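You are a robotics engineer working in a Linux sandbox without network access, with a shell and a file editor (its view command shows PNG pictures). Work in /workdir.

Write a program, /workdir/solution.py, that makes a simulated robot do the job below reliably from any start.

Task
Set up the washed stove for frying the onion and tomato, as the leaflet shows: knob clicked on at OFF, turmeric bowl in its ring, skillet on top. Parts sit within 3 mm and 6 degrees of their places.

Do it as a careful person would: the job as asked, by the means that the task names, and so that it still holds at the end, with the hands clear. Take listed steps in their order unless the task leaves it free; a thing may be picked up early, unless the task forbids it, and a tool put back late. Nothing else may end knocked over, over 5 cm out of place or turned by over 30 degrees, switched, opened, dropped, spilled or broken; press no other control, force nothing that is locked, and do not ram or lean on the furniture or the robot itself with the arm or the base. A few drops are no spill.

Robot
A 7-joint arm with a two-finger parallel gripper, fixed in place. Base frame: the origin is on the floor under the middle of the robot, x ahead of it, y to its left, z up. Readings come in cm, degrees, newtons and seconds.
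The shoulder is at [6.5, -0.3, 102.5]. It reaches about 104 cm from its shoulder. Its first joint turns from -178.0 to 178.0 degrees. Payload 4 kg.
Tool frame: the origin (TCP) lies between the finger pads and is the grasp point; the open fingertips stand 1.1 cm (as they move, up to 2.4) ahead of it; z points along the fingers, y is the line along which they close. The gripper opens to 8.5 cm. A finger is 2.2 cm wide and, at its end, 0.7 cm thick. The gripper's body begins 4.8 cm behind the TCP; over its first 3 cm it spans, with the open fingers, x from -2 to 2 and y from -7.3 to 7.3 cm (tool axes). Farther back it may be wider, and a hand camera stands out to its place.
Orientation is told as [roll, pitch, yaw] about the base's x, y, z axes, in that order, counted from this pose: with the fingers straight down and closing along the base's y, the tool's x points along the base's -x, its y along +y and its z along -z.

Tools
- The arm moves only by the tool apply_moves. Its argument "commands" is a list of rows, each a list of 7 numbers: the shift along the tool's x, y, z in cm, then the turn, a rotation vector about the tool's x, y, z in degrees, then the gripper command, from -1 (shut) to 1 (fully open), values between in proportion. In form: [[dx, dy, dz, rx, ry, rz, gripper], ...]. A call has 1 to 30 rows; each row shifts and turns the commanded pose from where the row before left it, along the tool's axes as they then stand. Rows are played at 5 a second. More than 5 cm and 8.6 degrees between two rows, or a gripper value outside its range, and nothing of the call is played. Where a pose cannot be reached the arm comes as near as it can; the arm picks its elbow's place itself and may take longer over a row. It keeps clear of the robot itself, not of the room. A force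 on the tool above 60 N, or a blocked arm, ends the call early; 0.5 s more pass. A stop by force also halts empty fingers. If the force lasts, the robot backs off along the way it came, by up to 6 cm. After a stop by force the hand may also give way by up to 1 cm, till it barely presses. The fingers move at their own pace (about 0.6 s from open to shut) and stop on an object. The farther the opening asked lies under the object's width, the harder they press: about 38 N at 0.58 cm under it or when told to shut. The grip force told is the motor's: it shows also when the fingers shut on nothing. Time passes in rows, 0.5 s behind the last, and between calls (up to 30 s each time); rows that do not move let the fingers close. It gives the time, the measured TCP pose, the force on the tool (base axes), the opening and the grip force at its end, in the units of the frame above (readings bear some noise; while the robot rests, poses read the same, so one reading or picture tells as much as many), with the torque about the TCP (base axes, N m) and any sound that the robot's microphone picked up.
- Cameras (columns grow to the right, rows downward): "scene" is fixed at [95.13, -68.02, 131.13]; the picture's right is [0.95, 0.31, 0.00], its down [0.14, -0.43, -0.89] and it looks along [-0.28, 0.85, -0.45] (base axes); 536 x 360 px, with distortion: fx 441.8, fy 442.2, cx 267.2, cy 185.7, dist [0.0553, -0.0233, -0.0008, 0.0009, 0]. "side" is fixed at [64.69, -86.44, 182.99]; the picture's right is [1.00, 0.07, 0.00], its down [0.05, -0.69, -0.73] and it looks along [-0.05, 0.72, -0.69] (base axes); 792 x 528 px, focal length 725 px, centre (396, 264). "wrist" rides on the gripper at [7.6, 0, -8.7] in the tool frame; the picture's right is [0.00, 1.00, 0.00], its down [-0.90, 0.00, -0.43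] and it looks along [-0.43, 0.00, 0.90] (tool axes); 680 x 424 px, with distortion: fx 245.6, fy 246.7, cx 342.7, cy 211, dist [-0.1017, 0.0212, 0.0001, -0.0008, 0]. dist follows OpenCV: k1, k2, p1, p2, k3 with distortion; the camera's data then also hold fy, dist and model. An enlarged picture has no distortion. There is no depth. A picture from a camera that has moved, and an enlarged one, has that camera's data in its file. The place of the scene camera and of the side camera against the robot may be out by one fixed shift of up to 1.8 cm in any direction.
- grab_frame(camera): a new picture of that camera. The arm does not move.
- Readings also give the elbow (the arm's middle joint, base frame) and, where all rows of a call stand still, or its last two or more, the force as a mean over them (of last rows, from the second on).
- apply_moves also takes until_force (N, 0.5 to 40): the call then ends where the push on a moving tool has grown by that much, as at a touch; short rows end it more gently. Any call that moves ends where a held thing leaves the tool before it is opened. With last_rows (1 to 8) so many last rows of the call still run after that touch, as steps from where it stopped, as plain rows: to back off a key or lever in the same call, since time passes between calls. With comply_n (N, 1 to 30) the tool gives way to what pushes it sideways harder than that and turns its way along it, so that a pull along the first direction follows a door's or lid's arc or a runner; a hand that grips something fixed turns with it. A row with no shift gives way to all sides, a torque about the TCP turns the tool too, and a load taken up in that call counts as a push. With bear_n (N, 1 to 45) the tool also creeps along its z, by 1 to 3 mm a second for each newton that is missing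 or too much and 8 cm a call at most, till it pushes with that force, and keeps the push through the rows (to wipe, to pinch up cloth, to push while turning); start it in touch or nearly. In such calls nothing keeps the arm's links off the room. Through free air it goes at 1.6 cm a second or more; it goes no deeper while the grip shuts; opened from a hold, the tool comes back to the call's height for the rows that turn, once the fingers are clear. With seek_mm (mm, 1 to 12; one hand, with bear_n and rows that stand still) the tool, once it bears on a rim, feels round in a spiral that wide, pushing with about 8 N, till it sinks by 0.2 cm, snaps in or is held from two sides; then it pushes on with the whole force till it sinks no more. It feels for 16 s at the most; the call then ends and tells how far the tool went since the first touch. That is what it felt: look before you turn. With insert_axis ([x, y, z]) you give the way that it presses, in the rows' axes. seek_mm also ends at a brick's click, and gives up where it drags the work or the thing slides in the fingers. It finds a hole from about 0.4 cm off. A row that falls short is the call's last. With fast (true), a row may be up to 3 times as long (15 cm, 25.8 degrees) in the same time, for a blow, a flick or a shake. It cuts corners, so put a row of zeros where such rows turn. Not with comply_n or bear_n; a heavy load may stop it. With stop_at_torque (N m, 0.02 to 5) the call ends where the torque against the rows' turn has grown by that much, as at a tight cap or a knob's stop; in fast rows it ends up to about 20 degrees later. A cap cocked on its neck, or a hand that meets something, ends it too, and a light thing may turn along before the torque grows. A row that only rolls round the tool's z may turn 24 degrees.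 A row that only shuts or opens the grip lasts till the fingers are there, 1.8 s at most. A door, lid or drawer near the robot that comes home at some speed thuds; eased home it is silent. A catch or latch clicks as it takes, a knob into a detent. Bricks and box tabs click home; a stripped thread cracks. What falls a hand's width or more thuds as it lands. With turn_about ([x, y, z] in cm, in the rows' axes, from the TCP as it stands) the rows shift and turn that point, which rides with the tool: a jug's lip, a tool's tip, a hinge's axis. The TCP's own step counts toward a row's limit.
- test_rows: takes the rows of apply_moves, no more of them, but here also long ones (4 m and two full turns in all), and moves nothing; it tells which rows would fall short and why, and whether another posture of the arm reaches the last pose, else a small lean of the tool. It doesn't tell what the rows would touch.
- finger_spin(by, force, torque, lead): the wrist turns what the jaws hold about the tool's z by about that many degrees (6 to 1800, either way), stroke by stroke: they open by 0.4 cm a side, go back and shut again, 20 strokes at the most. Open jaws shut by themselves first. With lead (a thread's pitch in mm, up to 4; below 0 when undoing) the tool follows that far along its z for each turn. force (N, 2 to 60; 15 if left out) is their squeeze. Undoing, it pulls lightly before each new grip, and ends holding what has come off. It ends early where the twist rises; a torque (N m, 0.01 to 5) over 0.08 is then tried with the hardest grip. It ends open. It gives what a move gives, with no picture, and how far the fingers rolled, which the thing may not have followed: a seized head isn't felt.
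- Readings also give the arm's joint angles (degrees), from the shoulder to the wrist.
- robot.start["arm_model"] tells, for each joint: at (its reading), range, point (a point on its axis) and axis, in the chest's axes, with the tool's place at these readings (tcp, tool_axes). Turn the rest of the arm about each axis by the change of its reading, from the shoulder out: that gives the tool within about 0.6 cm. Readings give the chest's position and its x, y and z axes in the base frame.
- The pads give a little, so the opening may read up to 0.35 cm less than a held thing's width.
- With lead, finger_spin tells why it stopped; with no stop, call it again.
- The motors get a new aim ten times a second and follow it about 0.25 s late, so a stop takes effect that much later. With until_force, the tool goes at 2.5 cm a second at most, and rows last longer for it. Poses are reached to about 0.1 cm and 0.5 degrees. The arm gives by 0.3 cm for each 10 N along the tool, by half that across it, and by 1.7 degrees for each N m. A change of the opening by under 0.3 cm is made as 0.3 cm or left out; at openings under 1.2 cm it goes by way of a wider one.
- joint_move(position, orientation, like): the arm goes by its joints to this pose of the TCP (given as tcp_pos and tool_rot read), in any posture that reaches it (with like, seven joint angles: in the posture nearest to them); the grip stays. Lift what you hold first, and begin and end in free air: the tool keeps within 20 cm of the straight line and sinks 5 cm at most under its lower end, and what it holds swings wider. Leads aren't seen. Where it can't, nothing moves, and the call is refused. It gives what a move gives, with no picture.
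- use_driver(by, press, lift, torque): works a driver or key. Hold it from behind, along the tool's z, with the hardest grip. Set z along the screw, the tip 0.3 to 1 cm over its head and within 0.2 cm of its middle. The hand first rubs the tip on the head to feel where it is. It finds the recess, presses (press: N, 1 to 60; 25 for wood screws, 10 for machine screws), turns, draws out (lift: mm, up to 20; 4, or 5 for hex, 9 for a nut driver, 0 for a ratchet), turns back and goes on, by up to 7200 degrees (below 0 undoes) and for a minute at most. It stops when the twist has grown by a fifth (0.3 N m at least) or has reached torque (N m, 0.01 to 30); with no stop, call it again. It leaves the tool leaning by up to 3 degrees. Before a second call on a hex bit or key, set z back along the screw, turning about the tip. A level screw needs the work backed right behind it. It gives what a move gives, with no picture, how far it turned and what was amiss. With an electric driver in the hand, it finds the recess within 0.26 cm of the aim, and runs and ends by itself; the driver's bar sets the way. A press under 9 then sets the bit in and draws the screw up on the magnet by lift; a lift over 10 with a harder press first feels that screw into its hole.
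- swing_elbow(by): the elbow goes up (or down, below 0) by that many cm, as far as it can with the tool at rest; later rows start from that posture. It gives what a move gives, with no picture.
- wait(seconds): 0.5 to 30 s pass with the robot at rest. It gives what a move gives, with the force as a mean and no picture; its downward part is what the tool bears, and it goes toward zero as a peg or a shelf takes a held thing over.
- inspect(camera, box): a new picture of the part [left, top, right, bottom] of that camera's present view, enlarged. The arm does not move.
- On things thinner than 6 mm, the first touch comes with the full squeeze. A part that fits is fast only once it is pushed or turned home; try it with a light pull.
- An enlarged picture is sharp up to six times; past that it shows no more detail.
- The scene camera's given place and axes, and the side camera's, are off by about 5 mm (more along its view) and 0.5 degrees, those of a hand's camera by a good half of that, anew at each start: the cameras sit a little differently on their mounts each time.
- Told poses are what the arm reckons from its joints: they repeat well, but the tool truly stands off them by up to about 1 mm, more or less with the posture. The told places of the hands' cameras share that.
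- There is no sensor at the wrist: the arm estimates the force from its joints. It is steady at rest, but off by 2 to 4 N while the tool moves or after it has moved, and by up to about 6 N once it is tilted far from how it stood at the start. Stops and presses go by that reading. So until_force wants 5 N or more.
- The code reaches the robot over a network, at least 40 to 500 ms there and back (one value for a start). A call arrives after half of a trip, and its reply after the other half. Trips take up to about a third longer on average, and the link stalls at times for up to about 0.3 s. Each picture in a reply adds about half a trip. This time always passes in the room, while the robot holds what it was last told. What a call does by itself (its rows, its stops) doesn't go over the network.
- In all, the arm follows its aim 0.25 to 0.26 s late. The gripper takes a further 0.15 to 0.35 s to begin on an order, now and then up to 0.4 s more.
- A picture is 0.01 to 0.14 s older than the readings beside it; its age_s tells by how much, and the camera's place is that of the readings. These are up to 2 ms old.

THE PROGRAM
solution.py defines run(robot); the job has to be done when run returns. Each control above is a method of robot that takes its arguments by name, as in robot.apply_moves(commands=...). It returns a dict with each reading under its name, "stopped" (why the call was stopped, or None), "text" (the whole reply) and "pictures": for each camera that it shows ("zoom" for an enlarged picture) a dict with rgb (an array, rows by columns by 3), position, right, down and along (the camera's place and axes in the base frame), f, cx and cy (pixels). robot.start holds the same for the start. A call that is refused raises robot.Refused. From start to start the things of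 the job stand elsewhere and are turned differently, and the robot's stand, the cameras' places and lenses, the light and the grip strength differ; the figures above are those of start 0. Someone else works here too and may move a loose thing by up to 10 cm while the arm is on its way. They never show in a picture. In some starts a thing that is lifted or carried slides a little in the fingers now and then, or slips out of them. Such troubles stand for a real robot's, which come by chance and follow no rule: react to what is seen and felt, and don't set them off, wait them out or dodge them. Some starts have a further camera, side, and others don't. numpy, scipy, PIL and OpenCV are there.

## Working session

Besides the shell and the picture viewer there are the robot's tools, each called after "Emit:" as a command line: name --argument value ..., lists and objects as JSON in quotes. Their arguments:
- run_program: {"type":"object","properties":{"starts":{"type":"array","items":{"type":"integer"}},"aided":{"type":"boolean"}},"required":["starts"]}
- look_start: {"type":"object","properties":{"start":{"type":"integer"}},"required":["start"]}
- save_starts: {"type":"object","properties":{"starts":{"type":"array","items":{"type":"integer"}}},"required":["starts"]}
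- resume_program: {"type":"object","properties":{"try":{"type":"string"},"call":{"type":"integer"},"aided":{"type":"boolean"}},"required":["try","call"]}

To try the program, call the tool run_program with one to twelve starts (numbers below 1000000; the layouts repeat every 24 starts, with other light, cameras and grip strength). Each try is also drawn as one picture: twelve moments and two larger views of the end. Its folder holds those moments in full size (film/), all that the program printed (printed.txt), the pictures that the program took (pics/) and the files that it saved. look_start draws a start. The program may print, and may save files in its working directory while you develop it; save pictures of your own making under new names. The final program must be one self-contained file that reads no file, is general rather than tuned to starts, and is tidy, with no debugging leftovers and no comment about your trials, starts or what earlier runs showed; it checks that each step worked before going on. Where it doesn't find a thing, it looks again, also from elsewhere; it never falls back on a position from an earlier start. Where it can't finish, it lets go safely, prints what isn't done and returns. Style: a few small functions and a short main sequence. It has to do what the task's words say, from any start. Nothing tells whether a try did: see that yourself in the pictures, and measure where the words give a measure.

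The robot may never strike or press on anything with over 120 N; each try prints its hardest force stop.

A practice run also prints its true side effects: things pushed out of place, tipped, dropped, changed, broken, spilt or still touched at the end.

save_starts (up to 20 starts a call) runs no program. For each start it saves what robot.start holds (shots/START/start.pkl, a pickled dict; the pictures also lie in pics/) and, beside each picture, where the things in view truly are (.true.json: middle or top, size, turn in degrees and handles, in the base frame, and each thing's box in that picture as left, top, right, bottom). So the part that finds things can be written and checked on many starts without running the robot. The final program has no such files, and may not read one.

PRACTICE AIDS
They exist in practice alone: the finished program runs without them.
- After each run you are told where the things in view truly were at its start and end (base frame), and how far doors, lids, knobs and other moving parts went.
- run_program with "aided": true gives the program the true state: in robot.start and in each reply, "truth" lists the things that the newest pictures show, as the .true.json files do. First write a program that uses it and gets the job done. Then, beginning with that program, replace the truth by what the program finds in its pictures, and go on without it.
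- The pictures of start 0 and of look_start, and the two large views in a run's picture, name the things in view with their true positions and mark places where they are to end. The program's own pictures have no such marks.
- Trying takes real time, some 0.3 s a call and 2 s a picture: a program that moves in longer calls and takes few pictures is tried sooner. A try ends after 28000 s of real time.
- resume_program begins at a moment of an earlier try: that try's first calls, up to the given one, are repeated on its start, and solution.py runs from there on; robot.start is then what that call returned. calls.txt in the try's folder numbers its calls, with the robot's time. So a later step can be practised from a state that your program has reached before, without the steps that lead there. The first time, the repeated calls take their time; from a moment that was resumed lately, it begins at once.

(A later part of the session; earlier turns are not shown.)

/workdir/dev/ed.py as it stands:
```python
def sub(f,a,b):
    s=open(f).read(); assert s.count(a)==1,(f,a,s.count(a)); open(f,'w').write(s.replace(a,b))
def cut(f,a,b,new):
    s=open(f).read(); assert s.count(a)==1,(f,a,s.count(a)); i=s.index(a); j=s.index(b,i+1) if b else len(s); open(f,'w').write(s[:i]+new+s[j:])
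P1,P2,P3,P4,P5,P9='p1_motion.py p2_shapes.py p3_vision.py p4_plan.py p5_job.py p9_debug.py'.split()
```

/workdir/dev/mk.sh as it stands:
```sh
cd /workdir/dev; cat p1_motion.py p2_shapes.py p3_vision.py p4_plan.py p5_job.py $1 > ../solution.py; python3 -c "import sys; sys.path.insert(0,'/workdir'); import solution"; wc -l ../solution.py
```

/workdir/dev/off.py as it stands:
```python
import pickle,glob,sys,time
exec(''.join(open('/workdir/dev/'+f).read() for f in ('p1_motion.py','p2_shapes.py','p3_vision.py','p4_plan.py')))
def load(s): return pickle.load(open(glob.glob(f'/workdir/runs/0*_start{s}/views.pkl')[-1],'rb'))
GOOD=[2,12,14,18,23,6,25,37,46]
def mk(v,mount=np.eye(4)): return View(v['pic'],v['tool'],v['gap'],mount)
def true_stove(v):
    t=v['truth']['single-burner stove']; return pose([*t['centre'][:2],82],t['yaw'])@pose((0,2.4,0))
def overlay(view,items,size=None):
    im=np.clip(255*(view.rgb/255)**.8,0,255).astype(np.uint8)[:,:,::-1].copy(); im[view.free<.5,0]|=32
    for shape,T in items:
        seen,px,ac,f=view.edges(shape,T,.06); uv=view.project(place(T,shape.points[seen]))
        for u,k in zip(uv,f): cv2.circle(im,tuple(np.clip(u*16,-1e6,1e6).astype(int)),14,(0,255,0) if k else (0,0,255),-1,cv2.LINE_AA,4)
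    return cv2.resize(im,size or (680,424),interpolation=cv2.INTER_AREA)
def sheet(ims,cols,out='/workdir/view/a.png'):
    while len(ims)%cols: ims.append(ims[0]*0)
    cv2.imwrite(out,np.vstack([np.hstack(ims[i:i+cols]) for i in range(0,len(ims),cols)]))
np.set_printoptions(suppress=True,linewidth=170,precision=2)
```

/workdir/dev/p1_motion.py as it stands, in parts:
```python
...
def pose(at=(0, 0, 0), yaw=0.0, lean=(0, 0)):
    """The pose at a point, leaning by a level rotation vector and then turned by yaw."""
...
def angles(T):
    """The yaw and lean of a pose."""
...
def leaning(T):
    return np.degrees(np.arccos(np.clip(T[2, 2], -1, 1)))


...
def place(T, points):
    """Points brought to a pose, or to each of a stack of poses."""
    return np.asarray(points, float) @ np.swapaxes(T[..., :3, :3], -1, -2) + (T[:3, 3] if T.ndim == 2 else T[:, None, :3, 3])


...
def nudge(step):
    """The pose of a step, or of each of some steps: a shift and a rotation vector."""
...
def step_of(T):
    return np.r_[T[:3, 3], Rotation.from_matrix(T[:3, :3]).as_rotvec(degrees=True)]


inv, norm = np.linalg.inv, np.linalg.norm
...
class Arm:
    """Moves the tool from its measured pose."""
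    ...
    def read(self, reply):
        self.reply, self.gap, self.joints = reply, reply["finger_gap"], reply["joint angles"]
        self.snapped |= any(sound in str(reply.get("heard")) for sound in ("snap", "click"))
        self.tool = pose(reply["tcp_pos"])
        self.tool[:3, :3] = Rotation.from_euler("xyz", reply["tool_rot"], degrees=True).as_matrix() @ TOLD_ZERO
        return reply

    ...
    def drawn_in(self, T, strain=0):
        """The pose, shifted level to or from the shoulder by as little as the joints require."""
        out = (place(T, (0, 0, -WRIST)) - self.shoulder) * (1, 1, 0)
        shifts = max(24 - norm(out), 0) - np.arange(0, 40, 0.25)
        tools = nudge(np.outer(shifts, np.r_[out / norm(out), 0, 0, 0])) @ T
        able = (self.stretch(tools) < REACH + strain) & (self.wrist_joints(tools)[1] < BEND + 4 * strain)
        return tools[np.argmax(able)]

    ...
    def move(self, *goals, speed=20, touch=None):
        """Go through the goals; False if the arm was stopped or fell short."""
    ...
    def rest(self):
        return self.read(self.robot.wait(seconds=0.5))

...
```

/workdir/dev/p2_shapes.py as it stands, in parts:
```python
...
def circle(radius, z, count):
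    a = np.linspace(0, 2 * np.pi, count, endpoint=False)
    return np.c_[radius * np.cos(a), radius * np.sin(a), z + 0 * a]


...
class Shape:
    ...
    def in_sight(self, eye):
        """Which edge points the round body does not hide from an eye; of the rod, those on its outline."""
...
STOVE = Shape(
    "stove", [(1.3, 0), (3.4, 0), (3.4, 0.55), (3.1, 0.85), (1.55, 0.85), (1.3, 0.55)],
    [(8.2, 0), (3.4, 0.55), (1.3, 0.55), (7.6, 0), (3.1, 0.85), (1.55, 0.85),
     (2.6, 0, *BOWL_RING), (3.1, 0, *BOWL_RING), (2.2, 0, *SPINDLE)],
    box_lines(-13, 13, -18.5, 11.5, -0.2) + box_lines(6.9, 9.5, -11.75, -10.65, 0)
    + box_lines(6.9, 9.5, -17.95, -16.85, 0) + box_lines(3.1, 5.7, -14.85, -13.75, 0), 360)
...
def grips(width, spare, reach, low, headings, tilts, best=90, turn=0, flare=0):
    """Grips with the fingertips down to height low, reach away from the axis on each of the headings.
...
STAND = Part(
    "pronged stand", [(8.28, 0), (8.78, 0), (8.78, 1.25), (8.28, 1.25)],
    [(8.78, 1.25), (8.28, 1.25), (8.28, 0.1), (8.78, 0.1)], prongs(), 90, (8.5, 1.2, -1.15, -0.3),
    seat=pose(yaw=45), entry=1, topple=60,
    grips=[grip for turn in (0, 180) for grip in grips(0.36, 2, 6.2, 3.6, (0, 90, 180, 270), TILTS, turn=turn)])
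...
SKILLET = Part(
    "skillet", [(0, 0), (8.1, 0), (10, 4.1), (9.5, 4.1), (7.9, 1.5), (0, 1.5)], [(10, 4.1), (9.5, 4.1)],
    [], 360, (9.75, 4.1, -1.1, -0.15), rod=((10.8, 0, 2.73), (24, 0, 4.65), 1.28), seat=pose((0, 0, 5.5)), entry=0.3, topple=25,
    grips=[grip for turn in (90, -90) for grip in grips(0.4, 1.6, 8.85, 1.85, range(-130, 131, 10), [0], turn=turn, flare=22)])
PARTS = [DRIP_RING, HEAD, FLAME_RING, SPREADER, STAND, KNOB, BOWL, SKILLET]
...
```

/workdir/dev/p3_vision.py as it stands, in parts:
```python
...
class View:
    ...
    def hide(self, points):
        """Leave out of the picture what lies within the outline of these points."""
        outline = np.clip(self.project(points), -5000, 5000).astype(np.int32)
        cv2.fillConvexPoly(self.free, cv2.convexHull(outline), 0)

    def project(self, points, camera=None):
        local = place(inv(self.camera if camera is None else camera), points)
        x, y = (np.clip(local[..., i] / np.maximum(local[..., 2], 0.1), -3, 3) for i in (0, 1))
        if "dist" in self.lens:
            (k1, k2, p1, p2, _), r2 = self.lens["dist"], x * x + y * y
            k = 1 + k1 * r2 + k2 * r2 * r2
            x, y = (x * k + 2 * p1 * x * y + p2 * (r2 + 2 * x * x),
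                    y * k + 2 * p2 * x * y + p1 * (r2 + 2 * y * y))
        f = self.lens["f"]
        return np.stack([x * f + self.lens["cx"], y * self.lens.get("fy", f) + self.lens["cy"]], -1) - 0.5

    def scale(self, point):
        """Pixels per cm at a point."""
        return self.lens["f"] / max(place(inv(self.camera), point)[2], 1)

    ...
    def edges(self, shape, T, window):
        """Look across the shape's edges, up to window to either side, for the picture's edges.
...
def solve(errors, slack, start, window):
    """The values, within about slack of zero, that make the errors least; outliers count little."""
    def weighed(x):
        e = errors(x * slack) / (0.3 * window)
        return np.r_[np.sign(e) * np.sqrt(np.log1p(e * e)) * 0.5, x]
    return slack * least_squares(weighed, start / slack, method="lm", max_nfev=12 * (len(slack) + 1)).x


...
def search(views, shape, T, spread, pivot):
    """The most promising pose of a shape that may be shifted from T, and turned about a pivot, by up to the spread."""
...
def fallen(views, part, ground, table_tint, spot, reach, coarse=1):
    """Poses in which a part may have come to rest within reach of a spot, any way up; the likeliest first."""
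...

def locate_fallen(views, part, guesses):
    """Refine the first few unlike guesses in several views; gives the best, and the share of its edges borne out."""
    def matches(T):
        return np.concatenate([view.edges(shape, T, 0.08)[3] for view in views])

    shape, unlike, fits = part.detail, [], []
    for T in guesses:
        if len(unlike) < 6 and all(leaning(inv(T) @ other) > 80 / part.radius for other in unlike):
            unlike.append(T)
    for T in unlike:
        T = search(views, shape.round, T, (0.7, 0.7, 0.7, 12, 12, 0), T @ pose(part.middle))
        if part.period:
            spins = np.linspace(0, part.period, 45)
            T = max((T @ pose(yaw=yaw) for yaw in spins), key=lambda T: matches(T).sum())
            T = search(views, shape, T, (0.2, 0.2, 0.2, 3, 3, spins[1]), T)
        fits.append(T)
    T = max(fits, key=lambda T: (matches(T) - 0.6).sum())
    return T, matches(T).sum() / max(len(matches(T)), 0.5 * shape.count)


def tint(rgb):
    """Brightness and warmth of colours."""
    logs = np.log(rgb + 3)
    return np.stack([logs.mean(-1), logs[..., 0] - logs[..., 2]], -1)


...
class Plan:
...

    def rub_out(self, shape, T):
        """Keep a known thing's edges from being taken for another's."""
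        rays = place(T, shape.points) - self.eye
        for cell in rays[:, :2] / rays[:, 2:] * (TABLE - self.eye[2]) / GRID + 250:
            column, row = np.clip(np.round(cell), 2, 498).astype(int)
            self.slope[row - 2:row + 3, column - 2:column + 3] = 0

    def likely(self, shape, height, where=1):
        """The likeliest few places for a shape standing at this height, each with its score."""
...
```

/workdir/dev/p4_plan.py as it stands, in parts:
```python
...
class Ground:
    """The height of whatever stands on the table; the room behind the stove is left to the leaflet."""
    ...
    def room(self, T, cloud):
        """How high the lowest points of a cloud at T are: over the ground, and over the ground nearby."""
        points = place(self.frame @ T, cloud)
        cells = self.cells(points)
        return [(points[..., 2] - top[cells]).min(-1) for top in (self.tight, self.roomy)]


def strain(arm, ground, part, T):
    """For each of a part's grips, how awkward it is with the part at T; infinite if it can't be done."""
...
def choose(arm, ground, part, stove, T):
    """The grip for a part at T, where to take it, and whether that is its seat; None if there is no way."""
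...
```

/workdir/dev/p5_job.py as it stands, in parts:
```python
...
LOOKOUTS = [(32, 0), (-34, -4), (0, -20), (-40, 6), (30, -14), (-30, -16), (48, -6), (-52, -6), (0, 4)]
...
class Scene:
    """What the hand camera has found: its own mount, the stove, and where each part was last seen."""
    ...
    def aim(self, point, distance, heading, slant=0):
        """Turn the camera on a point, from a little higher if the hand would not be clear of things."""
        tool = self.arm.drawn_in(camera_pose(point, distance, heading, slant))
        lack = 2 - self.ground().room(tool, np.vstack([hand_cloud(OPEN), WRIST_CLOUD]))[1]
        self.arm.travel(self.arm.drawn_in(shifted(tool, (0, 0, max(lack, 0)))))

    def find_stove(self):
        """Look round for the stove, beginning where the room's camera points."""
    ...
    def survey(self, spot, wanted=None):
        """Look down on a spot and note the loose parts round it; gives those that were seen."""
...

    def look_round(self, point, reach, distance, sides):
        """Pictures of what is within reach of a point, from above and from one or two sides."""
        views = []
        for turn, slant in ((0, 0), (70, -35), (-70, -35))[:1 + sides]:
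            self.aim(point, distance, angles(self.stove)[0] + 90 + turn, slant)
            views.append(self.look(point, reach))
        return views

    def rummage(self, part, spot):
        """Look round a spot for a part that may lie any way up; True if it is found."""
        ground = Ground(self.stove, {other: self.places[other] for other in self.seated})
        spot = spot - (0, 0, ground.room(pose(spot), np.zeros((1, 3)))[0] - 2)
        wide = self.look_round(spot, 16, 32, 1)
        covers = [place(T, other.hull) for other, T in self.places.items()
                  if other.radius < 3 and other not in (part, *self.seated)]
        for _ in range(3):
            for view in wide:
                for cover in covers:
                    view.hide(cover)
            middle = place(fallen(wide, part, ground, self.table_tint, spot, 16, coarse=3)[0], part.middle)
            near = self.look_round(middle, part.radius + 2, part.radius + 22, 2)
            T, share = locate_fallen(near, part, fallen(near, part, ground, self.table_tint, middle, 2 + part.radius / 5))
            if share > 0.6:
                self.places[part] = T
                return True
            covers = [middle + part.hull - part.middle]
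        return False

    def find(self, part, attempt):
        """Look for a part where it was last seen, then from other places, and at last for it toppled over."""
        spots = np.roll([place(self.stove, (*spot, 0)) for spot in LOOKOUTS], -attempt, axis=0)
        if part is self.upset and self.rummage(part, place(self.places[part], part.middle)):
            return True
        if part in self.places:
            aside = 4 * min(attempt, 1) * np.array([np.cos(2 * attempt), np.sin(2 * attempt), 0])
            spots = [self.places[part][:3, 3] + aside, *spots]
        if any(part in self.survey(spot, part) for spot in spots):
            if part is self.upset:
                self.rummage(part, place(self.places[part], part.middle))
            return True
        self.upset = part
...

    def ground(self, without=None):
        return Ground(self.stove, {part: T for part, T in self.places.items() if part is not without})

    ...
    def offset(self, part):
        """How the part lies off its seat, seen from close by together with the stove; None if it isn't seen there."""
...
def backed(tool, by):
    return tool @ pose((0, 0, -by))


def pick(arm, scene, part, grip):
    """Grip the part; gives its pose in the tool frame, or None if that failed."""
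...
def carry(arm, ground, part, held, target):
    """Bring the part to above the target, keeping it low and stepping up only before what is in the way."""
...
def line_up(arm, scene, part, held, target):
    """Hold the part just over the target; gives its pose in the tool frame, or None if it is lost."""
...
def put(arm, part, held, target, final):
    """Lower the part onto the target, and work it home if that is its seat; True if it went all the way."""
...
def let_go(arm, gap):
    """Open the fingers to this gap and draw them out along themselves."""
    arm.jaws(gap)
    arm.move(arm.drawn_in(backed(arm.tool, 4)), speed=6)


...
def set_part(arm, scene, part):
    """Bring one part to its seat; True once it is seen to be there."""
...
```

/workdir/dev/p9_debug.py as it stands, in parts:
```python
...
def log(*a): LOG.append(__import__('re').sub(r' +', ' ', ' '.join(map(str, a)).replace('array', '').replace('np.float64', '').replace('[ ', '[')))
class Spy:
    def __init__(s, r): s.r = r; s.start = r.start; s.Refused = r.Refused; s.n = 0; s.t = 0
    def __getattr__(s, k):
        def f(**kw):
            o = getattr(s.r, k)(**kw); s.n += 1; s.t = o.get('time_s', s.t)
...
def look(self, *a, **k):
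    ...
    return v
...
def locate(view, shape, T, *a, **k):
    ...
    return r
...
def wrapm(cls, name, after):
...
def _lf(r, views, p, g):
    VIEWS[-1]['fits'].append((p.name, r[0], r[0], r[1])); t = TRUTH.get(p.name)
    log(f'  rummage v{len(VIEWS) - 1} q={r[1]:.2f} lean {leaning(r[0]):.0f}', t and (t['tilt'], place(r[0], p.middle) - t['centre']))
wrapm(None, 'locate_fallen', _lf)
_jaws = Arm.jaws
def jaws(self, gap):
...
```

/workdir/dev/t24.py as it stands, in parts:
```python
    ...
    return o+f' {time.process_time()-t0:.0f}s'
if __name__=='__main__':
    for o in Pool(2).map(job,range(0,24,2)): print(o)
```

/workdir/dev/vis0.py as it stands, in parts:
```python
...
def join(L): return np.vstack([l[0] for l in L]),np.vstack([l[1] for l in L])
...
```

```bash
cd /workdir/dev; cat > bt.py <<'E'
from off import *
from multiprocessing import Pool
exec(open('/workdir/dev/p5_job.py').read())
SH={p.name:p for p in PARTS}
C=pickle.load(open('/workdir/dev/bench.pkl','rb'))
def centre(vs):
    A=np.zeros((3,3)); b=np.zeros(3)
    for w in vs:
        h,wd=w.free.shape; d=w.camera[:3,:3]@np.array([(wd/2-w.lens['cx'])/w.lens['f'],(h/2-w.lens['cy'])/w.lens['f'],1]); d/=norm(d)
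        M=np.eye(3)-np.outer(d,d); A+=M; b+=M@w.camera[:3,3]
    return np.linalg.solve(A,b)
def setup(c):
    p=SH[c['part']]; places={SH[n]:T for n,T in c['places'].items()}; seated=[SH[n] for n in c['seated']]
    if c['run'][:3]=='021': places={q:T for q,T in places.items() if PARTS.index(q)>PARTS.index(p) or q.radius>3 and q is not p}
    return p,places,seated,Ground(c['stove'],{q:places[q] for q in seated})
def old_near(c,near,middle):
    p,places,seated,g=setup(c)
    return locate_fallen(near,p,fallen(near,p,g,c['tt'],middle,2+p.radius/5))
def old_wide(c,wide,spot):
    p,places,seated,g=setup(c)
    for q,T in places.items():
        if q.radius<3 and q not in (p,*seated):
            for w in wide: w.hide(place(T,q.hull))
    return fallen(wide,p,g,c['tt'],spot,16,coarse=3)[0]
def evaluate(wide_f,near_f,ks=None):
    global job
    def job(k):
        c=C[k]; p=SH[c['part']]; t=c['truth']; r=dict(k=k,near=[]); t0=time.process_time()
        if c['wide'] and wide_f:
            wide=[mk(v,v['mount']) for v in c['wide']]
            r['wide']=norm((place(wide_f(c,wide,centre(wide)),p.middle)-t['centre'])[:2])
        for vs in c['nears'] if near_f else ():
            near=[mk(v,v['mount']) for v in vs]; m=centre(near); T,q=near_f(c,near,m)
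            r['near'].append((norm((m-t['centre'])[:2])<2.5+p.radius/5,q,leaning(T),norm(place(T,p.middle)-t['centre']),T))
        r['t']=time.process_time()-t0
        return r
    R=Pool(2).map(job,ks or range(len(C)),1)
    nm=lambda r:f"{r['k']}{C[r['k']]['part'].split()[-1][:2]}{C[r['k']]['truth']['tilt']}"
    if wide_f: print('wide missed',[nm(r)+f":{r['wide']:.0f}" for r in R if r.get('wide',0)>2.2+SH[C[r['k']]['part']].radius/5],'of',sum('wide' in r for r in R))
    if near_f:
        good=lambda r,n:abs(n[2]-C[r['k']]['truth']['tilt'])<10 and n[3]<1.3+SH[C[r['k']]['part']].radius/5
        print('right',' '.join(f"{nm(r)}:{n[1]*100:.0f}" for r in R for n in r['near'] if n[0] and good(r,n)))
        print('WRONG',' '.join(f"{nm(r)}:{n[1]*100:.0f}@{n[2]:.0f}" for r in R for n in r['near'] if n[0] and not good(r,n)))
        print('off target',' '.join(f"{nm(r)}:{n[1]*100:.0f}@{n[2]:.0f}" for r in R for n in r['near'] if not n[0]))
    print('time max',max(r['t'] for r in R)); return R
if __name__=='__main__':
    R=evaluate(old_wide,old_near); pickle.dump(R,open('bt_old.pkl','wb'))
E
export OMP_NUM_THREADS=1; time python3 bt.py
```

```text
wide missed ['6sp90:8', '8sp90:11', '22he90:5', '23he90:5', '31sp90:7', '33sp90:12', '34sp90:12', '48sp179:9', '49sp179:9', '52sp0:44', '53kn0:20', '54st0:11', '60ri100:5', '61sp0:13', '62kn0:49', '63st0:6', '64he180:28', '76kn90:6'] of 78
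right 0he54:89 1he0:86 2ri90:80 3ri179:96 4ri90:83 5ri0:89 7sp179:95 8sp90:86 9sp0:81 10st38:75 11kn86:71 12kn133:68 13kn180:90 14kn133:76 15kn90:62 16kn90:62 17he54:73 18he0:85 19ri90:77 20ri180:87 21ri180:91 24he180:98 25he54:84 26he0:96 27ri90:93 28ri180:98 29ri90:88 30ri0:95 32sp180:96 35sp0:98 36st38:68 37kn86:78 38kn86:77 39kn0:83 40he180:93 41he46:78 42he0:82 43he0:89 44bo0:82 45st0:69 45st0:64 46st0:73 47ri0:97 50he164:92 51ri0:94 55he54:86 56ri0:91 57sp180:92 58kn22:69 59st31:75 64he180:94 65ri180:93 66sp0:90 67kn88:71 68st31:76 69he0:81 70ri0:87 71sp38:86 72kn0:69 73st46:76 74ri0:89 76kn90:74 77st33:77
WRONG 6sp90:28@11 31sp90:35@102 52sp0:0@29 53kn0:0@149 54st0:15@63 60ri100:76@178 61sp0:1@59 62kn0:1@150 63st0:24@54 75sp0:82@10
off target 6sp90:53@100 8sp90:55@101 15kn90:18@130 15kn90:17@122 16kn90:13@175 16kn90:18@120 22he90:17@94 22he90:52@178 22he90:34@114 23he90:14@93 23he90:21@90 23he90:36@165 31sp90:57@100 33sp90:57@99 33sp90:60@97 34sp90:55@100 34sp90:30@91 34sp90:56@88 45st0:25@52 48sp179:57@97 48sp179:61@78 49sp179:60@97 49sp179:61@92
time max 51.86963214299999
real	8m49.105s
user	17m0.286s
sys	0m15.579s
```

```bash
cd /workdir/dev; cat > bv.py <<'E'
from bt import *
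ims=[]
for k in map(int,sys.argv[1:]):
    c=C[k]; wide=[mk(v,v['mount']) for v in c['wide']]; p=SH[c['part']]; T=old_wide(c,wide,centre(wide))
    for w in wide:
        im=overlay(w,[(p,T)],(453,282)); u=w.project(np.array(c['truth']['centre']))*453/w.free.shape[1]; cv2.circle(im,tuple(u.astype(int)),35,(0,255,255),1); cv2.putText(im,str(k),(4,14),0,.5,(255,255,255),1); ims.append(im)
    v=c['nears'][0][1]; ims.append(overlay(mk(v,v['mount']),[],(453,282)))
sheet(ims,3)
E
python3 bv.py 22 60 76 48
```

```text
(no output)
```

View /workdir/view/a.png

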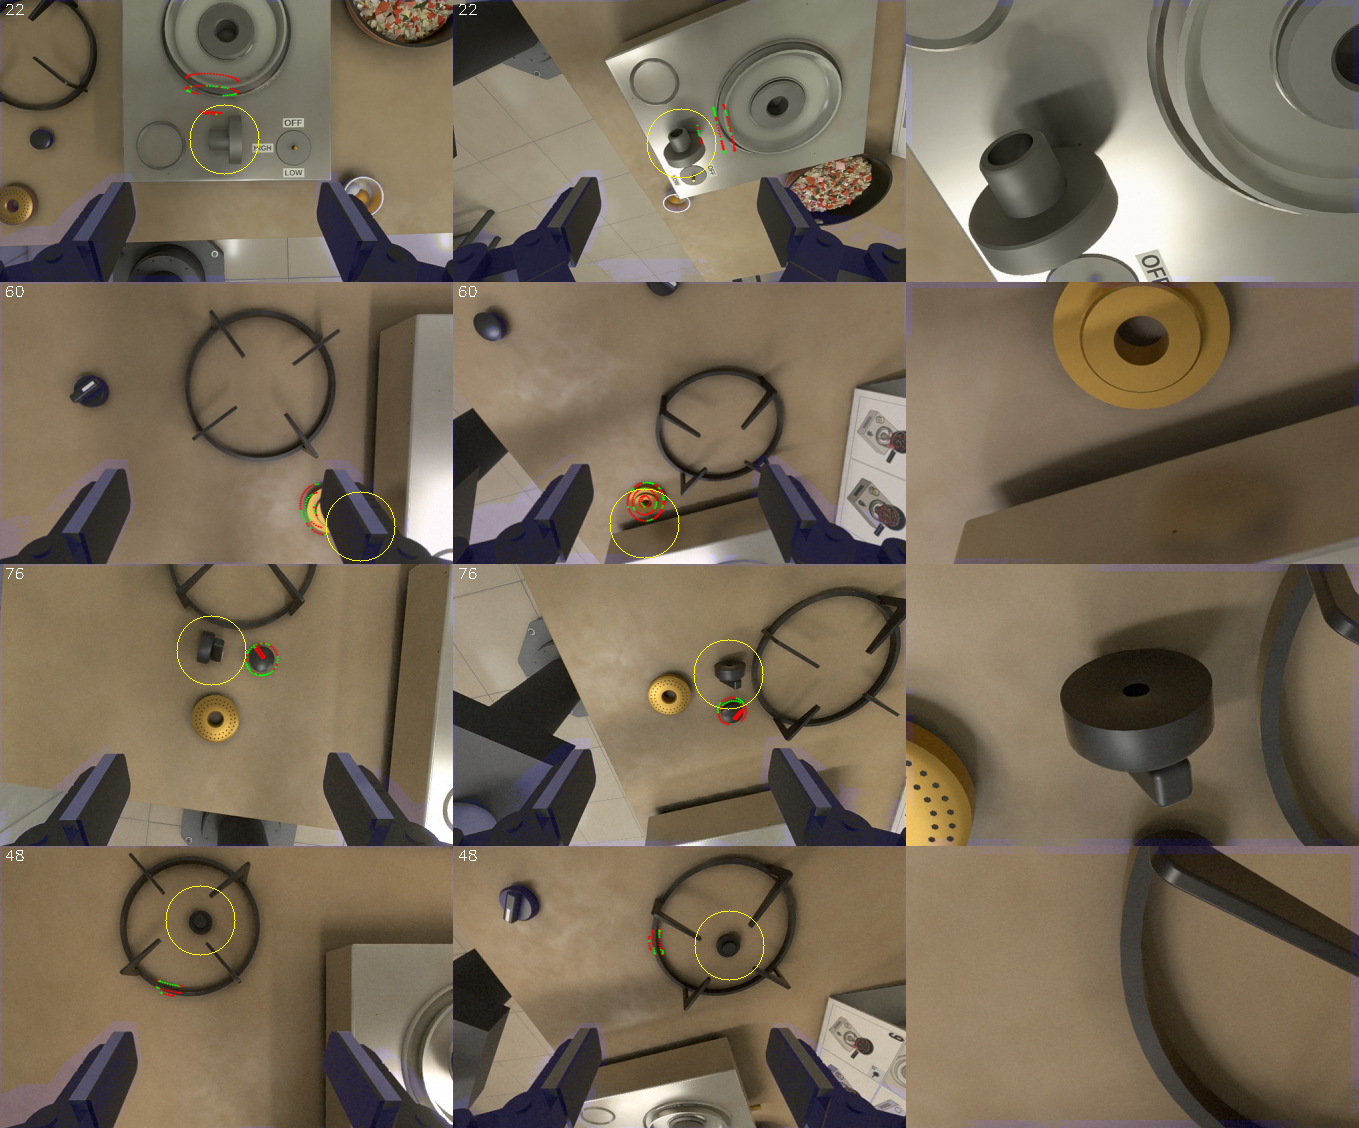

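```bash
cd /workdir/dev; cat > e28.py <<'E'
from ed import *
sub(P3,'''    def project(self, points, camera=None):''','''    def rub_out(self, shape, T):
        """Leave a known thing's edges out of the picture."""
        seen = shape.in_sight(place(inv(T), self.camera[:3, 3]))
        ends = [self.project(place(T, (shape.points + by * shape.tangents)[seen])) for by in (-0.4, 0.4)]
        lines = np.clip(np.stack(ends, 1), -5000, 5000).astype(np.int32)
        cv2.polylines(self.free, lines, False, 0, int(np.clip(0.45 * self.scale(T[:3, 3]), 1, 50)))

    def project(self, points, camera=None):''')
cut(P5,'    def look_round(','    def ground(self','''    def look_round(self, part, point, reach, distance, sides):
        """Pictures of what is within reach of a point, from above and one or two sides, without the other parts."""
        views = []
        for turn, slant in ((0, 0), (70, -35), (-70, -35))[:1 + sides]:
            self.aim(point, distance, angles(self.stove)[0] + 90 + turn, slant)
            views.append(self.look(point, reach))
            for other, T in [(STOVE, self.stove), *self.places.items()]:
                if other is not part:
                    views[-1].rub_out(other, T)
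                if other.radius < 3 and other not in (part, *self.seated):
                    views[-1].hide(place(T, other.hull))
        return views

    def hiding_places(self, part, ground, spot):
        """Where a fallen part may be: at the spot itself, or where something round it looks most like the part."""
        yield spot
        views = self.look_round(part, spot, 16, 32, 1)
        for _ in range(3):
            middle = place(fallen(views, part, ground, self.table_tint, spot, 16, coarse=3)[0], part.middle)
            yield middle
            for view in views:
                view.hide(middle + circle(min(part.radius, 2), 0, 12))

    def rummage(self, part, spot):
        """Look round a spot for a part that may lie any way up; True if it is found."""
        ground, best = Ground(self.stove, {other: self.places[other] for other in self.seated}), 0.6
        spot = spot - (0, 0, ground.room(pose(spot), np.zeros((1, 3)))[0] - 2)
        for middle in self.hiding_places(part, ground, spot):
            views = self.look_round(part, middle, part.radius + 2, part.radius + 22, 2)
            T, share = locate_fallen(views, part, fallen(views, part, ground, self.table_tint, middle, 2 + part.radius / 5))
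            if share > best:
                best, self.places[part] = share, T
            if best > 0.7:
                break
        return best > 0.6

    def find(self, part, attempt):
        """Look for a part where it was last seen, then from other places; one that may have toppled, from the side too."""
        spots = np.roll([place(self.stove, (*spot, 0)) for spot in LOOKOUTS], -attempt, axis=0)
        if part in self.places:
            aside = 4 * min(attempt, 1) * np.array([np.cos(2 * attempt), np.sin(2 * attempt), 0])
            spots = [self.places[part][:3, 3] + aside, *spots]
        for i, spot in enumerate(spots):
            seen = part in self.survey(spot, part)
            if part is self.upset and (part.topple > 90 if seen else i == 0):
                seen = self.rummage(part, place(self.places[part], part.middle))
            if seen:
                return True
        return any(self.rummage(part, spot) for spot in spots)

''')
E
python3 e28.py; sh mk.sh p9_debug.py; cat > bt2.py <<'E'
from bt import *
def mask(c,views):
    p,places,seated,g=setup(c)
    for w in views:
        for q,T in [(STOVE,c['stove']),*places.items()]:
            if q is not p: w.rub_out(q,T)
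            if q.radius<3 and q not in (p,*seated): w.hide(place(T,q.hull))
    return p,g
def new_wide(c,wide,spot):
    p,g=mask(c,wide); return fallen(wide,p,g,c['tt'],spot,16,coarse=3)[0]
def new_near(c,near,middle):
    p,g=mask(c,near); return locate_fallen(near,p,fallen(near,p,g,c['tt'],middle,2+p.radius/5))
if __name__=='__main__':
    evaluate(new_wide,None,[k for k in range(len(C)) if k not in (52,53,54,60,61,62,63,64)])
    evaluate(None,new_near,[0,2,6,8,10,12,15,17,19,22,31,33,36,41,45,46,48,49,55,58,59,66,67,71,72,75,76])
E
export OMP_NUM_THREADS=1; time python3 bt2.py
```

```text
1310 ../solution.py
wide missed ['58kn22:12', '76kn90:6'] of 70
time max 7.0510597969999935
right 0he54:89 2ri90:78 8sp90:86 10st38:72 12kn133:68 15kn90:62 17he54:73 19ri90:80 36st38:68 45st0:69 45st0:64 46st0:75 55he54:87 58kn22:71 59st31:77 66sp0:89 67kn88:74 71sp38:73 72kn0:66 76kn90:69
WRONG 6sp90:28@11 31sp90:35@102 41he46:58@133 75sp0:82@10
off target 6sp90:51@100 8sp90:45@78 15kn90:7@166 15kn90:17@115 22he90:17@94 22he90:5@112 22he90:7@119 31sp90:52@79 33sp90:48@100 33sp90:55@91 45st0:26@52 48sp179:49@89 48sp179:54@91 49sp179:49@75 49sp179:59@89
time max 48.27132404599999
real	4m38.404s
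user	8m40.199s
sys	0m16.591s
```

```bash
cd /workdir/dev; cat > bv2.py <<'E'
from bt2 import *
ims=[]
for a in sys.argv[1:]:
    k,j=map(int,a.split(':')); c=C[k]; near=[mk(v,v['mount']) for v in c['nears'][j]]; p=SH[c['part']]; T,q=new_near(c,near,centre(near))
    for w in near:
        im=overlay(w,[(p.detail,T)],(453,282)); cv2.putText(im,f'{k} {q:.2f}',(4,14),0,.5,(255,255,255),1); ims.append(im)
sheet(ims,3)
E
python3 bv2.py 41:0 49:1 15:0 72:0
```

```text
(no output)
```

View /workdir/view/a.png

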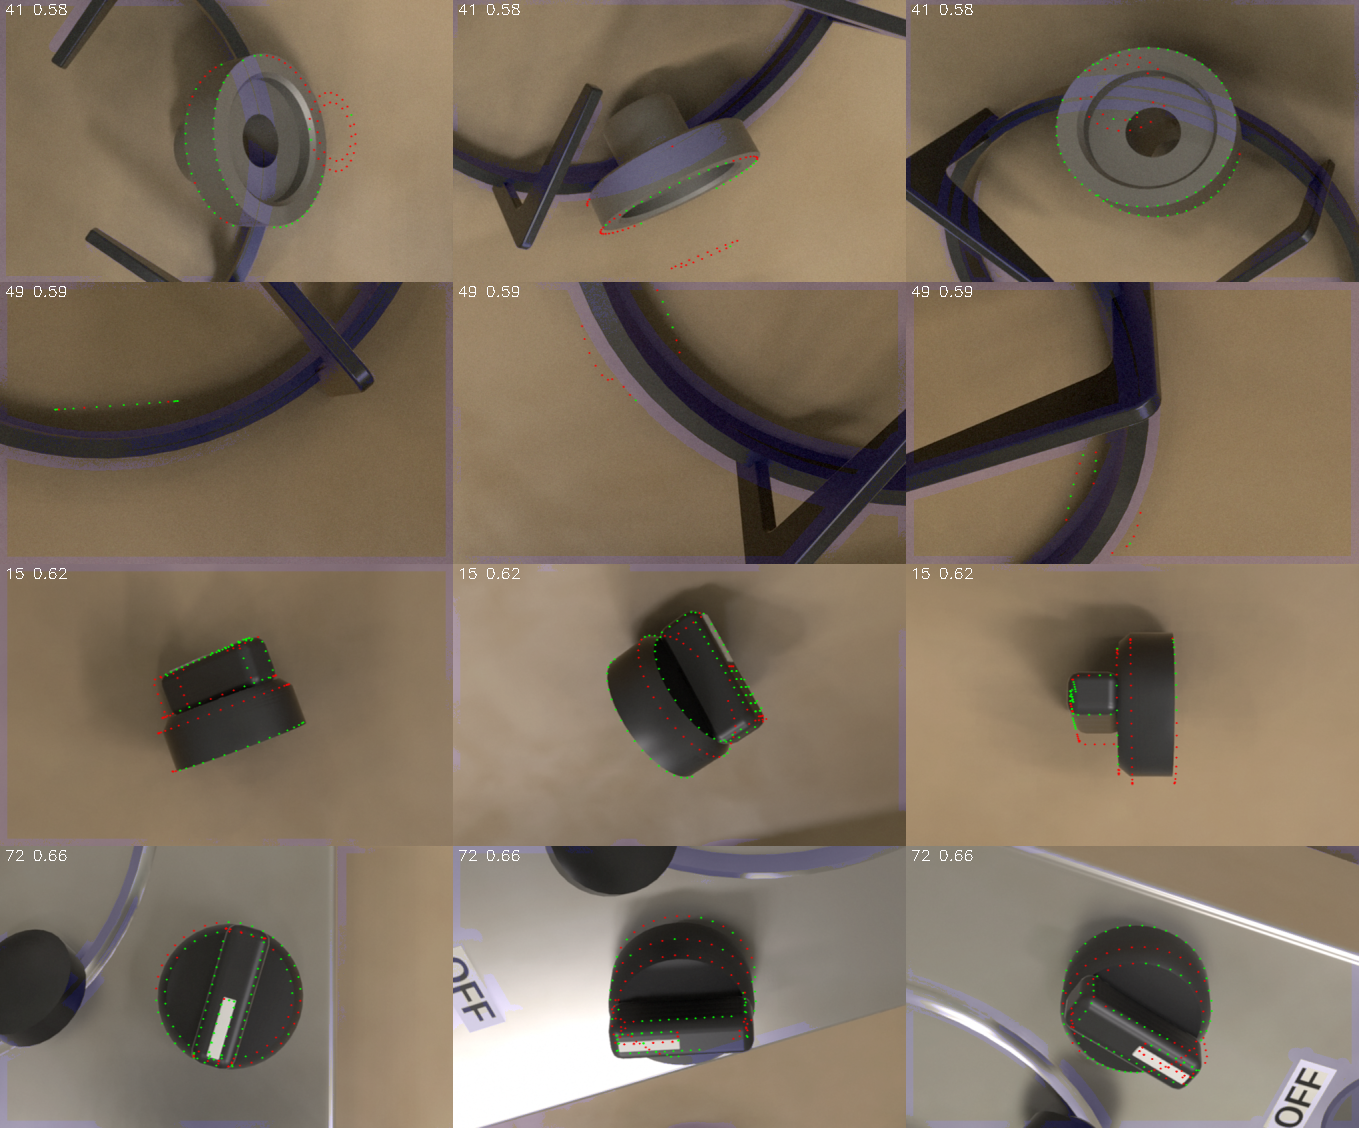

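```bash
cd /workdir/dev; cat > e29.py <<'E'
from ed import *
cut(P3,'def locate_fallen(','def tint(','''def matches(views, shape, T):
    """For each of the shape's edge points in sight in some views, whether its view bears it out."""
    return np.concatenate([view.edges(shape, T, 0.08)[3] for view in views])


def locate_fallen(views, part, guesses):
    """Refine the first few unlike guesses in several views; gives the best."""
    shape, unlike, fits = part.detail, [], []
    for T in guesses:
        if len(unlike) < 6 and all(leaning(inv(T) @ other) > 80 / part.radius for other in unlike):
            unlike.append(T)
    for T in unlike:
        T = search(views, shape.round, T, (0.7, 0.7, 0.7, 12, 12, 0), T @ pose(part.middle))
        if part.period:
            spins = np.linspace(0, part.period, 45)
            T = max((T @ pose(yaw=yaw) for yaw in spins), key=lambda T: matches(views, shape, T).sum())
            T = search(views, shape, T, (0.2, 0.2, 0.2, 3, 3, spins[1]), T)
        fits.append(T)
    return max(fits, key=lambda T: (matches(views, shape, T) - 0.6).sum())


''')
cut(P5,'    def look_round(','    def find(self','''    def look_round(self, point, reach, distance, sides):
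        """Pictures of what is within reach of a point, from above and from one or two sides."""
        views = []
        for turn, slant in ((0, 0), (70, -35), (-70, -35))[:1 + sides]:
            self.aim(point, distance, angles(self.stove)[0] + 90 + turn, slant)
            views.append(self.look(point, reach))
        return views

    def leave_only(self, part, views):
        """Take out of some views what might be mistaken for the part."""
        for other, T in [(STOVE, self.stove), *self.places.items()]:
            for view in views * (other is not part):
                view.rub_out(other, T)
                if other.radius < 3 and other not in self.seated:
                    view.hide(place(T, other.hull))
        return views

    def hiding_places(self, part, ground, spot):
        """Where a fallen part may be: at the spot itself, or where something round it looks most like the part."""
        yield spot
        views = self.leave_only(part, self.look_round(spot, 16, 32, 1))
        for _ in range(3):
            middle = place(fallen(views, part, ground, self.table_tint, spot, 16, coarse=3)[0], part.middle)
            yield middle
            for view in views:
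                view.hide(middle + circle(min(part.radius, 2), 0, 12))

    def rummage(self, part, spot):
        """Look round a spot for a part that may lie any way up; True if it is found."""
        ground, best = Ground(self.stove, {other: self.places[other] for other in self.seated}), 0.55
        spot = spot - (0, 0, ground.room(pose(spot), np.zeros((1, 3)))[0] - part.middle[2] - 0.5)
        for middle in self.hiding_places(part, ground, spot):
            views = self.look_round(middle, part.radius + 2, part.radius + 22, 2)
            T = locate_fallen(views, part, fallen(views, part, ground, self.table_tint, middle, 2 + part.radius / 5))
            found = matches(self.leave_only(part, views), part.detail, T)
            share = found.sum() / max(len(found), 1.2 * part.detail.count)
            if share > best:
                best, self.places[part] = share, T
            if best > 0.68:
                break
        return best > 0.55

''')
sub(P9,'''    VIEWS[-1]['fits'].append((p.name, r[0], r[0], r[1])); t''','''    r = r, matches(views, p.detail, r).mean()
    VIEWS[-1]['fits'].append((p.name, r[0], r[0], r[1])); t''')
sub(P9,'''_jaws = Arm.jaws''','''wrapm(Scene, 'rummage', lambda r, s, p, *a: log('  found', r, r and f'lean {leaning(s.places[p]):.0f}'))
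_jaws = Arm.jaws''')
E
python3 e29.py; sh mk.sh p9_debug.py; python3 - <<'E'
s=open('bt2.py').read()
s=s.replace("""    p,g=mask(c,near); return locate_fallen(near,p,fallen(near,p,g,c['tt'],middle,2+p.radius/5))""","""    p,_,_,g=setup(c); T=locate_fallen(near,p,fallen(near,p,g,c['tt'],middle,2+p.radius/5)); mask(c,near); f=matches(near,p.detail,T)
    return T,f.sum()/max(len(f),1.2*p.detail.count)""").replace("    evaluate(new_wide","    #evaluate(new_wide")
open('bt2.py','w').write(s)
E
export OMP_NUM_THREADS=1; time python3 bt2.py
```

```text
1319 ../solution.py
right 0he54:89 2ri90:80 8sp90:86 10st38:76 12kn133:68 15kn90:62 17he54:73 19ri90:78 36st38:69 41he46:79 45st0:69 45st0:64 46st0:75 55he54:88 58kn22:73 59st31:75 66sp0:89 67kn88:74 71sp38:93 72kn0:68 76kn90:74
WRONG 6sp90:28@11 31sp90:35@102 75sp0:82@10
off target 6sp90:31@100 8sp90:27@101 15kn90:13@130 15kn90:18@122 22he90:14@94 22he90:1@178 22he90:7@114 31sp90:46@100 33sp90:41@99 33sp90:39@97 45st0:22@52 48sp179:34@97 48sp179:33@78 49sp179:35@97 49sp179:34@92
time max 52.110393421
real	3m16.767s
user	6m16.364s
sys	0m3.575s
```

```bash
cd /workdir/dev; awk '/^SKILLET/{f=1} f' ../runs/024_start21/log.txt | cut -c1-200 | head -24; echo; for d in ../runs/024_start*; do awk '/^SKILLET/{f=1} f' $d/log.txt | grep -E 'SKILLET|seated| put' | tail -3 | sed -E 's/SKILLET t=[0-9]+ final=True//; s/#[0-9]+//; s/ F \[.*//; s/ v[0-9]+ q=[0-9./]+//; s/stove \[[^]]*\]//' | tr '\n' ' ' | cut -c1-220; echo; done
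```

```text
SKILLET t=442 final=True twist 49>14 tilt 22
 #243 shut 0.43
 #243 pick True v76 q=0.86/1 gap 0.43 err [0.09 0.01 0.18] yaw 0.3 truetilt 0 vs plan [-0.03 0.03 0.05 -0.82 0.03 0.03]
 #246 carry True gap 0.49
 #247 see_stove v77 ['0.17', '0.23'] [0. -0.04 -0. -0.01 -0.01 0.27] 
 #248 hand ('v78 q=0.77/1', ([-0.06, -0.2 , -0.12, 0.11, 0.75, -1.35]), 'err [-0. -0.12 0.37] yaw -0.3 truetilt 0')
 #252 hand ('v79 q=0.84/1', ([0.03, -0.01, -0. , -0.07, 0.02, -0. ]), 'err [-0.03 -0.14 0.25] yaw 0.0 truetilt 1')
 #257 put True [-0.02 0.05 0.06 0.25 -0.3 -0.09] F [-1.4, -0.1, 1.8]
 #262 see_stove v80 ['0.67'] [-0.14 0.02 -0.08 0.06 0.03 0.1 ] 
 #263 seated False v81 q=0.98/1 [0.07 0.25 0.12 0.01 -1.25 -0.05] stove [-0.14 0.02 -0.08] | true (([-0.04, 0.29, 0. ]), (0.0))
 #266 survey v83 ['skil']
SKILLET t=492 final=True twist -16>-16 tilt 22
 #272 shut 0.29
 #272 pick True v84 q=0.89/1 gap 0.29 err [0.19 -0.09 0.26] yaw 0.5 truetilt 1 vs plan [-0.04 -0.01 -0.02 -0.68 -0.23 0.39]
 #273 carry True gap 0.32
 #274 see_stove v85 ['0.25', '0.16'] [0.11 -0.07 -0. -0. -0.01 0.29] 
 #275 hand ('v86 q=0.80/1', ([-0.15, -0.05, 0.02, 0.15, -0.16, -0.82]), 'err [0.09 0.04 0.19] yaw -0.8 truetilt 0')
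 #279 hand ('v87 q=0.82/1', ([0.02, -0.04, -0.05, -0.08, 0.06, -0.11]), 'err [-0.07 -0.02 0.4 ] yaw 0.1 truetilt 1')
 #281 row 11: touch F=[-0.6, 0.0, -0.6] 
 #282 put True [0.02 0.04 0.12 0.46 -0.81 0.09] F [-0.2, 0.4, -3.4]
 #287 see_stove v88 ['0.68'] [-0.13 0.02 -0.07 0.02 0. 0.09] 
 #288 seated False v89 q=0.98/1 [0.26 0.15 0.11 0.04 -0.93 -0.26] stove [-0.13 0.02 -0.07] | true (([0.25, 0.15, 0. ]), (0.0))
 #291 survey v91 ['skil']
SKILLET t=530 final=True twist -16>-16 tilt 22

 twist -43>-69 tilt 22   put True [0.09 0.09 -0.03 0.35 -0.47 -0.04]   seated True [0.05 0.13 0.17 0.04 -1.31 -1.02]  | true (([-0.04, 0.13, 0. ]), (-1.0)) 

 twist 25>-0 tilt 22   put True [-0.04 0.03 -0.01 0.01 0.13 0.26]   seated True [0.13 0.06 0.13 0.03 -0.82 -0.32]  | true (([0.15, 0.02, 0. ]), (0.0)) 

 twist -43>-54 tilt 22   put True [-0.02 -0.06 0.14 0.52 0.08 -0.06]   seated True [-0.04 -0.08 0.24 0. -0.93 -0.16]  | true (([-0.12, -0.03, 0. ]), (-1.0)) 

 twist -17>-16 tilt 22   put True [-0.02 0.01 -0.01 0.17 -0.36 -0.12]   seated True [0.16 0.06 0.11 0.04 -1.4 -0.68]  | true (([0.11, 0.13, 0. ]), (-1.0)) 

 twist -19>-55 tilt 22   put True [0.06 0.11 0.1 0.66 0.15 -0.1 ]   seated True [-0.02 0.01 0.19 0.03 -0.87 0.44]  | true (([-0.02, 0.11, 0. ]), (0.0)) 

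 twist 41>15 tilt 22   put True [0.03 0.03 -0.04 -0.06 -0.34 0.13]   seated True [-0.06 -0.19 0.17 -0.01 -1.19 0.31]  | true (([-0.07, -0.19, 0. ]), (0.0)) 

 twist -35>-51 tilt 22   put True [0.02 -0.01 0.09 0.63 -0.1 0.04]   seated True [-0.05 -0.23 0.23 -0.07 -1.06 -2.63]  | true (([-0.07, -0.24, 0. ]), (-3.0)) 

 twist -41>-65 tilt 22   put True [0.02 -0.02 -0. 0.2 -0.32 0.27]   seated True [0.08 0.07 0.21 0.03 -0.91 1.02]  | true (([-0.01, 0.08, 0. ]), (1.0)) 

 twist 31>10 tilt 22   put True [-0.04 -0.03 0.01 0.17 -0.2 -0.08]   seated True [0. 0.06 0.12 -0. -1.26 -0.17]  | true (([-0.04, 0. , 0. ]), (0.0)) 

 twist -37>-63 tilt 22   put True [0.03 0.07 0.15 0.63 0. -0.04]   seated True [-0.02 -0.03 0.24 -0.01 -0.92 0.11]  | true (([-0.04, 0. , 0. ]), (0.0)) 

 twist -37>-62 tilt 22   put True [-0.04 0.01 0. 0.27 0.26 0.04]   seated True [-0.19 0.02 0.12 0.04 -0.67 0.96]  | true (([-0.02, 0.11, 0. ]), (0.0)) 
```

```bash
cd /workdir/dev; cat > p8_skil.py <<'E'


# ======== test only: put the skillet down again and again
def _run(robot):
    arm = Arm(robot); scene = Scene(arm); scene.find_stove()
    for spot in LOOKOUTS:
        if len(scene.places) < len(PARTS): scene.survey(place(scene.stove, (*spot, 0)))
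    set_part(arm, scene, STAND); part = SKILLET
    rng = np.random.default_rng(int(abs(scene.stove[0, 3] * 1000)))
    for k, drop in enumerate((-0.3, -0.6, 0.0, -0.3, -0.6, 0.0)):
        scene.find(part, 0); ground = scene.ground(without=part)
        grip, target, final = choose(arm, ground, part, scene.stove, scene.places[part])
        if k >= 3:
            c = strain(arm, ground, part, scene.places[part]) + strain(arm, ground, part, target) + rng.uniform(0, 6, len(part.grips)); grip = part.grips[np.argmin(c)]
        held = pick(arm, scene, part, grip)
        if held is None: continue
        f0 = np.array(arm.rest()['ft_force']); t0 = np.array(arm.reply['ft_torque'])
        if not carry(arm, ground, part, held, target): let_go(arm, 2); continue
        held = line_up(arm, scene, part, held, target)
        if held is None: let_go(arm, 2); continue
        G = pose(grip.tool[:3, 3] * (1, 1, 0), np.degrees(np.arctan2(grip.tool[1, 3], grip.tool[0, 3])))
        R = pose(yaw=angles(G)[0]); T = [arm.tool @ held]
        def note(tag):
            arm.rest(); view = scene.look(place(T[0], part.points)); T[0] = locate(view, part, T[0], (.4, .4, .4, 2, 2, 3))
            B = (target @ R)[:3, :3]
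            log('EXP', tag, step_of(inv(target @ R) @ T[0] @ R), 'tool', step_of(inv(target @ R) @ arm.tool @ held @ R), 'F', np.round((arm.reply['ft_force'] - f0) @ B, 1), 'M', (arm.reply['ft_torque'] - t0) @ B)
        log('EXP', 'drop', drop, 'grip at', round(angles(G)[0]), 'gap', arm.gap); note('over')
        part.drop = drop; put(arm, part, held, target, True); T[0] = arm.tool @ held; note('down')
        arm.jaws(2); note('open')
        arm.move(arm.drawn_in(backed(arm.tool, 4)), speed=6); note('away')
        scene.places[part] = T[0]
        log('EXP seen', step_of(inv(R) @ nudge(scene.offset(part)) @ R))
E
sh mk.sh "p9_debug.py p8_skil.py"
```

```text
1351 ../solution.py
```

Emit:
run_program --starts '[21,27]' --aided true

```text
start 21: the program ran to its end; ended at 399 s after 272 calls; force stops 0; side effects: none; picture: runs/025_start21/film.png
truly, at the start (base frame, cm): single-burner stove middle [58.3, 31.6, 78.6], turned -45.0 degrees; drip ring middle [73.3, -6.0, 74.7], turned -157.0 degrees; burner head middle [34.2, 33.7, 75.8], turned -42.0 degrees; flame ring middle [25.5, 39.9, 74.7], turned -176.0 degrees; flame spreader middle [22.7, 53.8, 74.8], turned -21.0 degrees; pronged stand middle [43.5, 55.8, 76.7], turned 106.0 degrees; turmeric bowl middle [60.8, 5.7, 75.3], turned -63.0 degrees; onion skillet middle [90.8, 10.7, 76.8], turned -40.0 degrees; gas knob middle [20.1, 62.0, 75.3], turned 87.0 degrees
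truly, at the end (base frame, cm): single-burner stove middle [58.3, 31.6, 78.6], turned -45.0 degrees; drip ring middle [73.3, -6.0, 74.7], turned -157.0 degrees; burner head middle [34.2, 33.7, 75.8], turned -42.0 degrees; flame ring middle [25.5, 39.9, 74.7], turned -176.0 degrees; flame spreader middle [22.7, 53.8, 74.8], turned -21.0 degrees; pronged stand middle [60.1, 33.3, 84.7], turned 45.0 degrees; turmeric bowl middle [60.8, 5.7, 75.3], turned -63.0 degrees; onion skillet middle [65.2, 28.2, 90.3], turned -44.0 degrees; gas knob middle [20.1, 62.0, 75.3], turned 87.0 degrees

start 27: the program ran to its end; ended at 440 s after 289 calls; force stops 0; side effects: none; picture: runs/025_start27/film.png
truly, at the start (base frame, cm): single-burner stove middle [62.6, 41.7, 78.6], turned -44.0 degrees; drip ring middle [78.5, 3.4, 74.7], turned 137.0 degrees; burner head middle [40.6, 51.8, 75.8], turned -108.0 degrees; flame ring middle [30.3, 47.7, 74.7], turned 14.0 degrees; flame spreader middle [36.6, 38.9, 74.8], turned 111.0 degrees; pronged stand middle [46.2, 74.3, 76.7], turned 93.0 degrees; turmeric bowl middle [68.5, 13.4, 75.3], turned 62.0 degrees; onion skillet middle [90.2, 20.3, 76.8], turned -49.0 degrees; gas knob middle [28.6, 67.6, 75.3], turned -28.0 degrees
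truly, at the end (base frame, cm): single-burner stove middle [62.6, 41.7, 78.6], turned -44.0 degrees; drip ring middle [78.5, 3.4, 74.7], turned 137.0 degrees; burner head middle [40.6, 51.8, 75.8], turned -108.0 degrees; flame ring middle [30.3, 47.7, 74.7], turned 14.0 degrees; flame spreader middle [36.6, 38.9, 74.8], turned 111.0 degrees; pronged stand middle [64.3, 43.4, 84.7], turned 46.0 degrees; turmeric bowl middle [68.5, 13.4, 75.3], turned 62.0 degrees; onion skillet middle [69.5, 38.1, 90.3], turned -46.0 degrees; gas knob middle [28.6, 67.6, 75.3], turned -28.0 degrees; leaflet middle [89.7, 58.9, 87.3], turned -38.0 degrees
```

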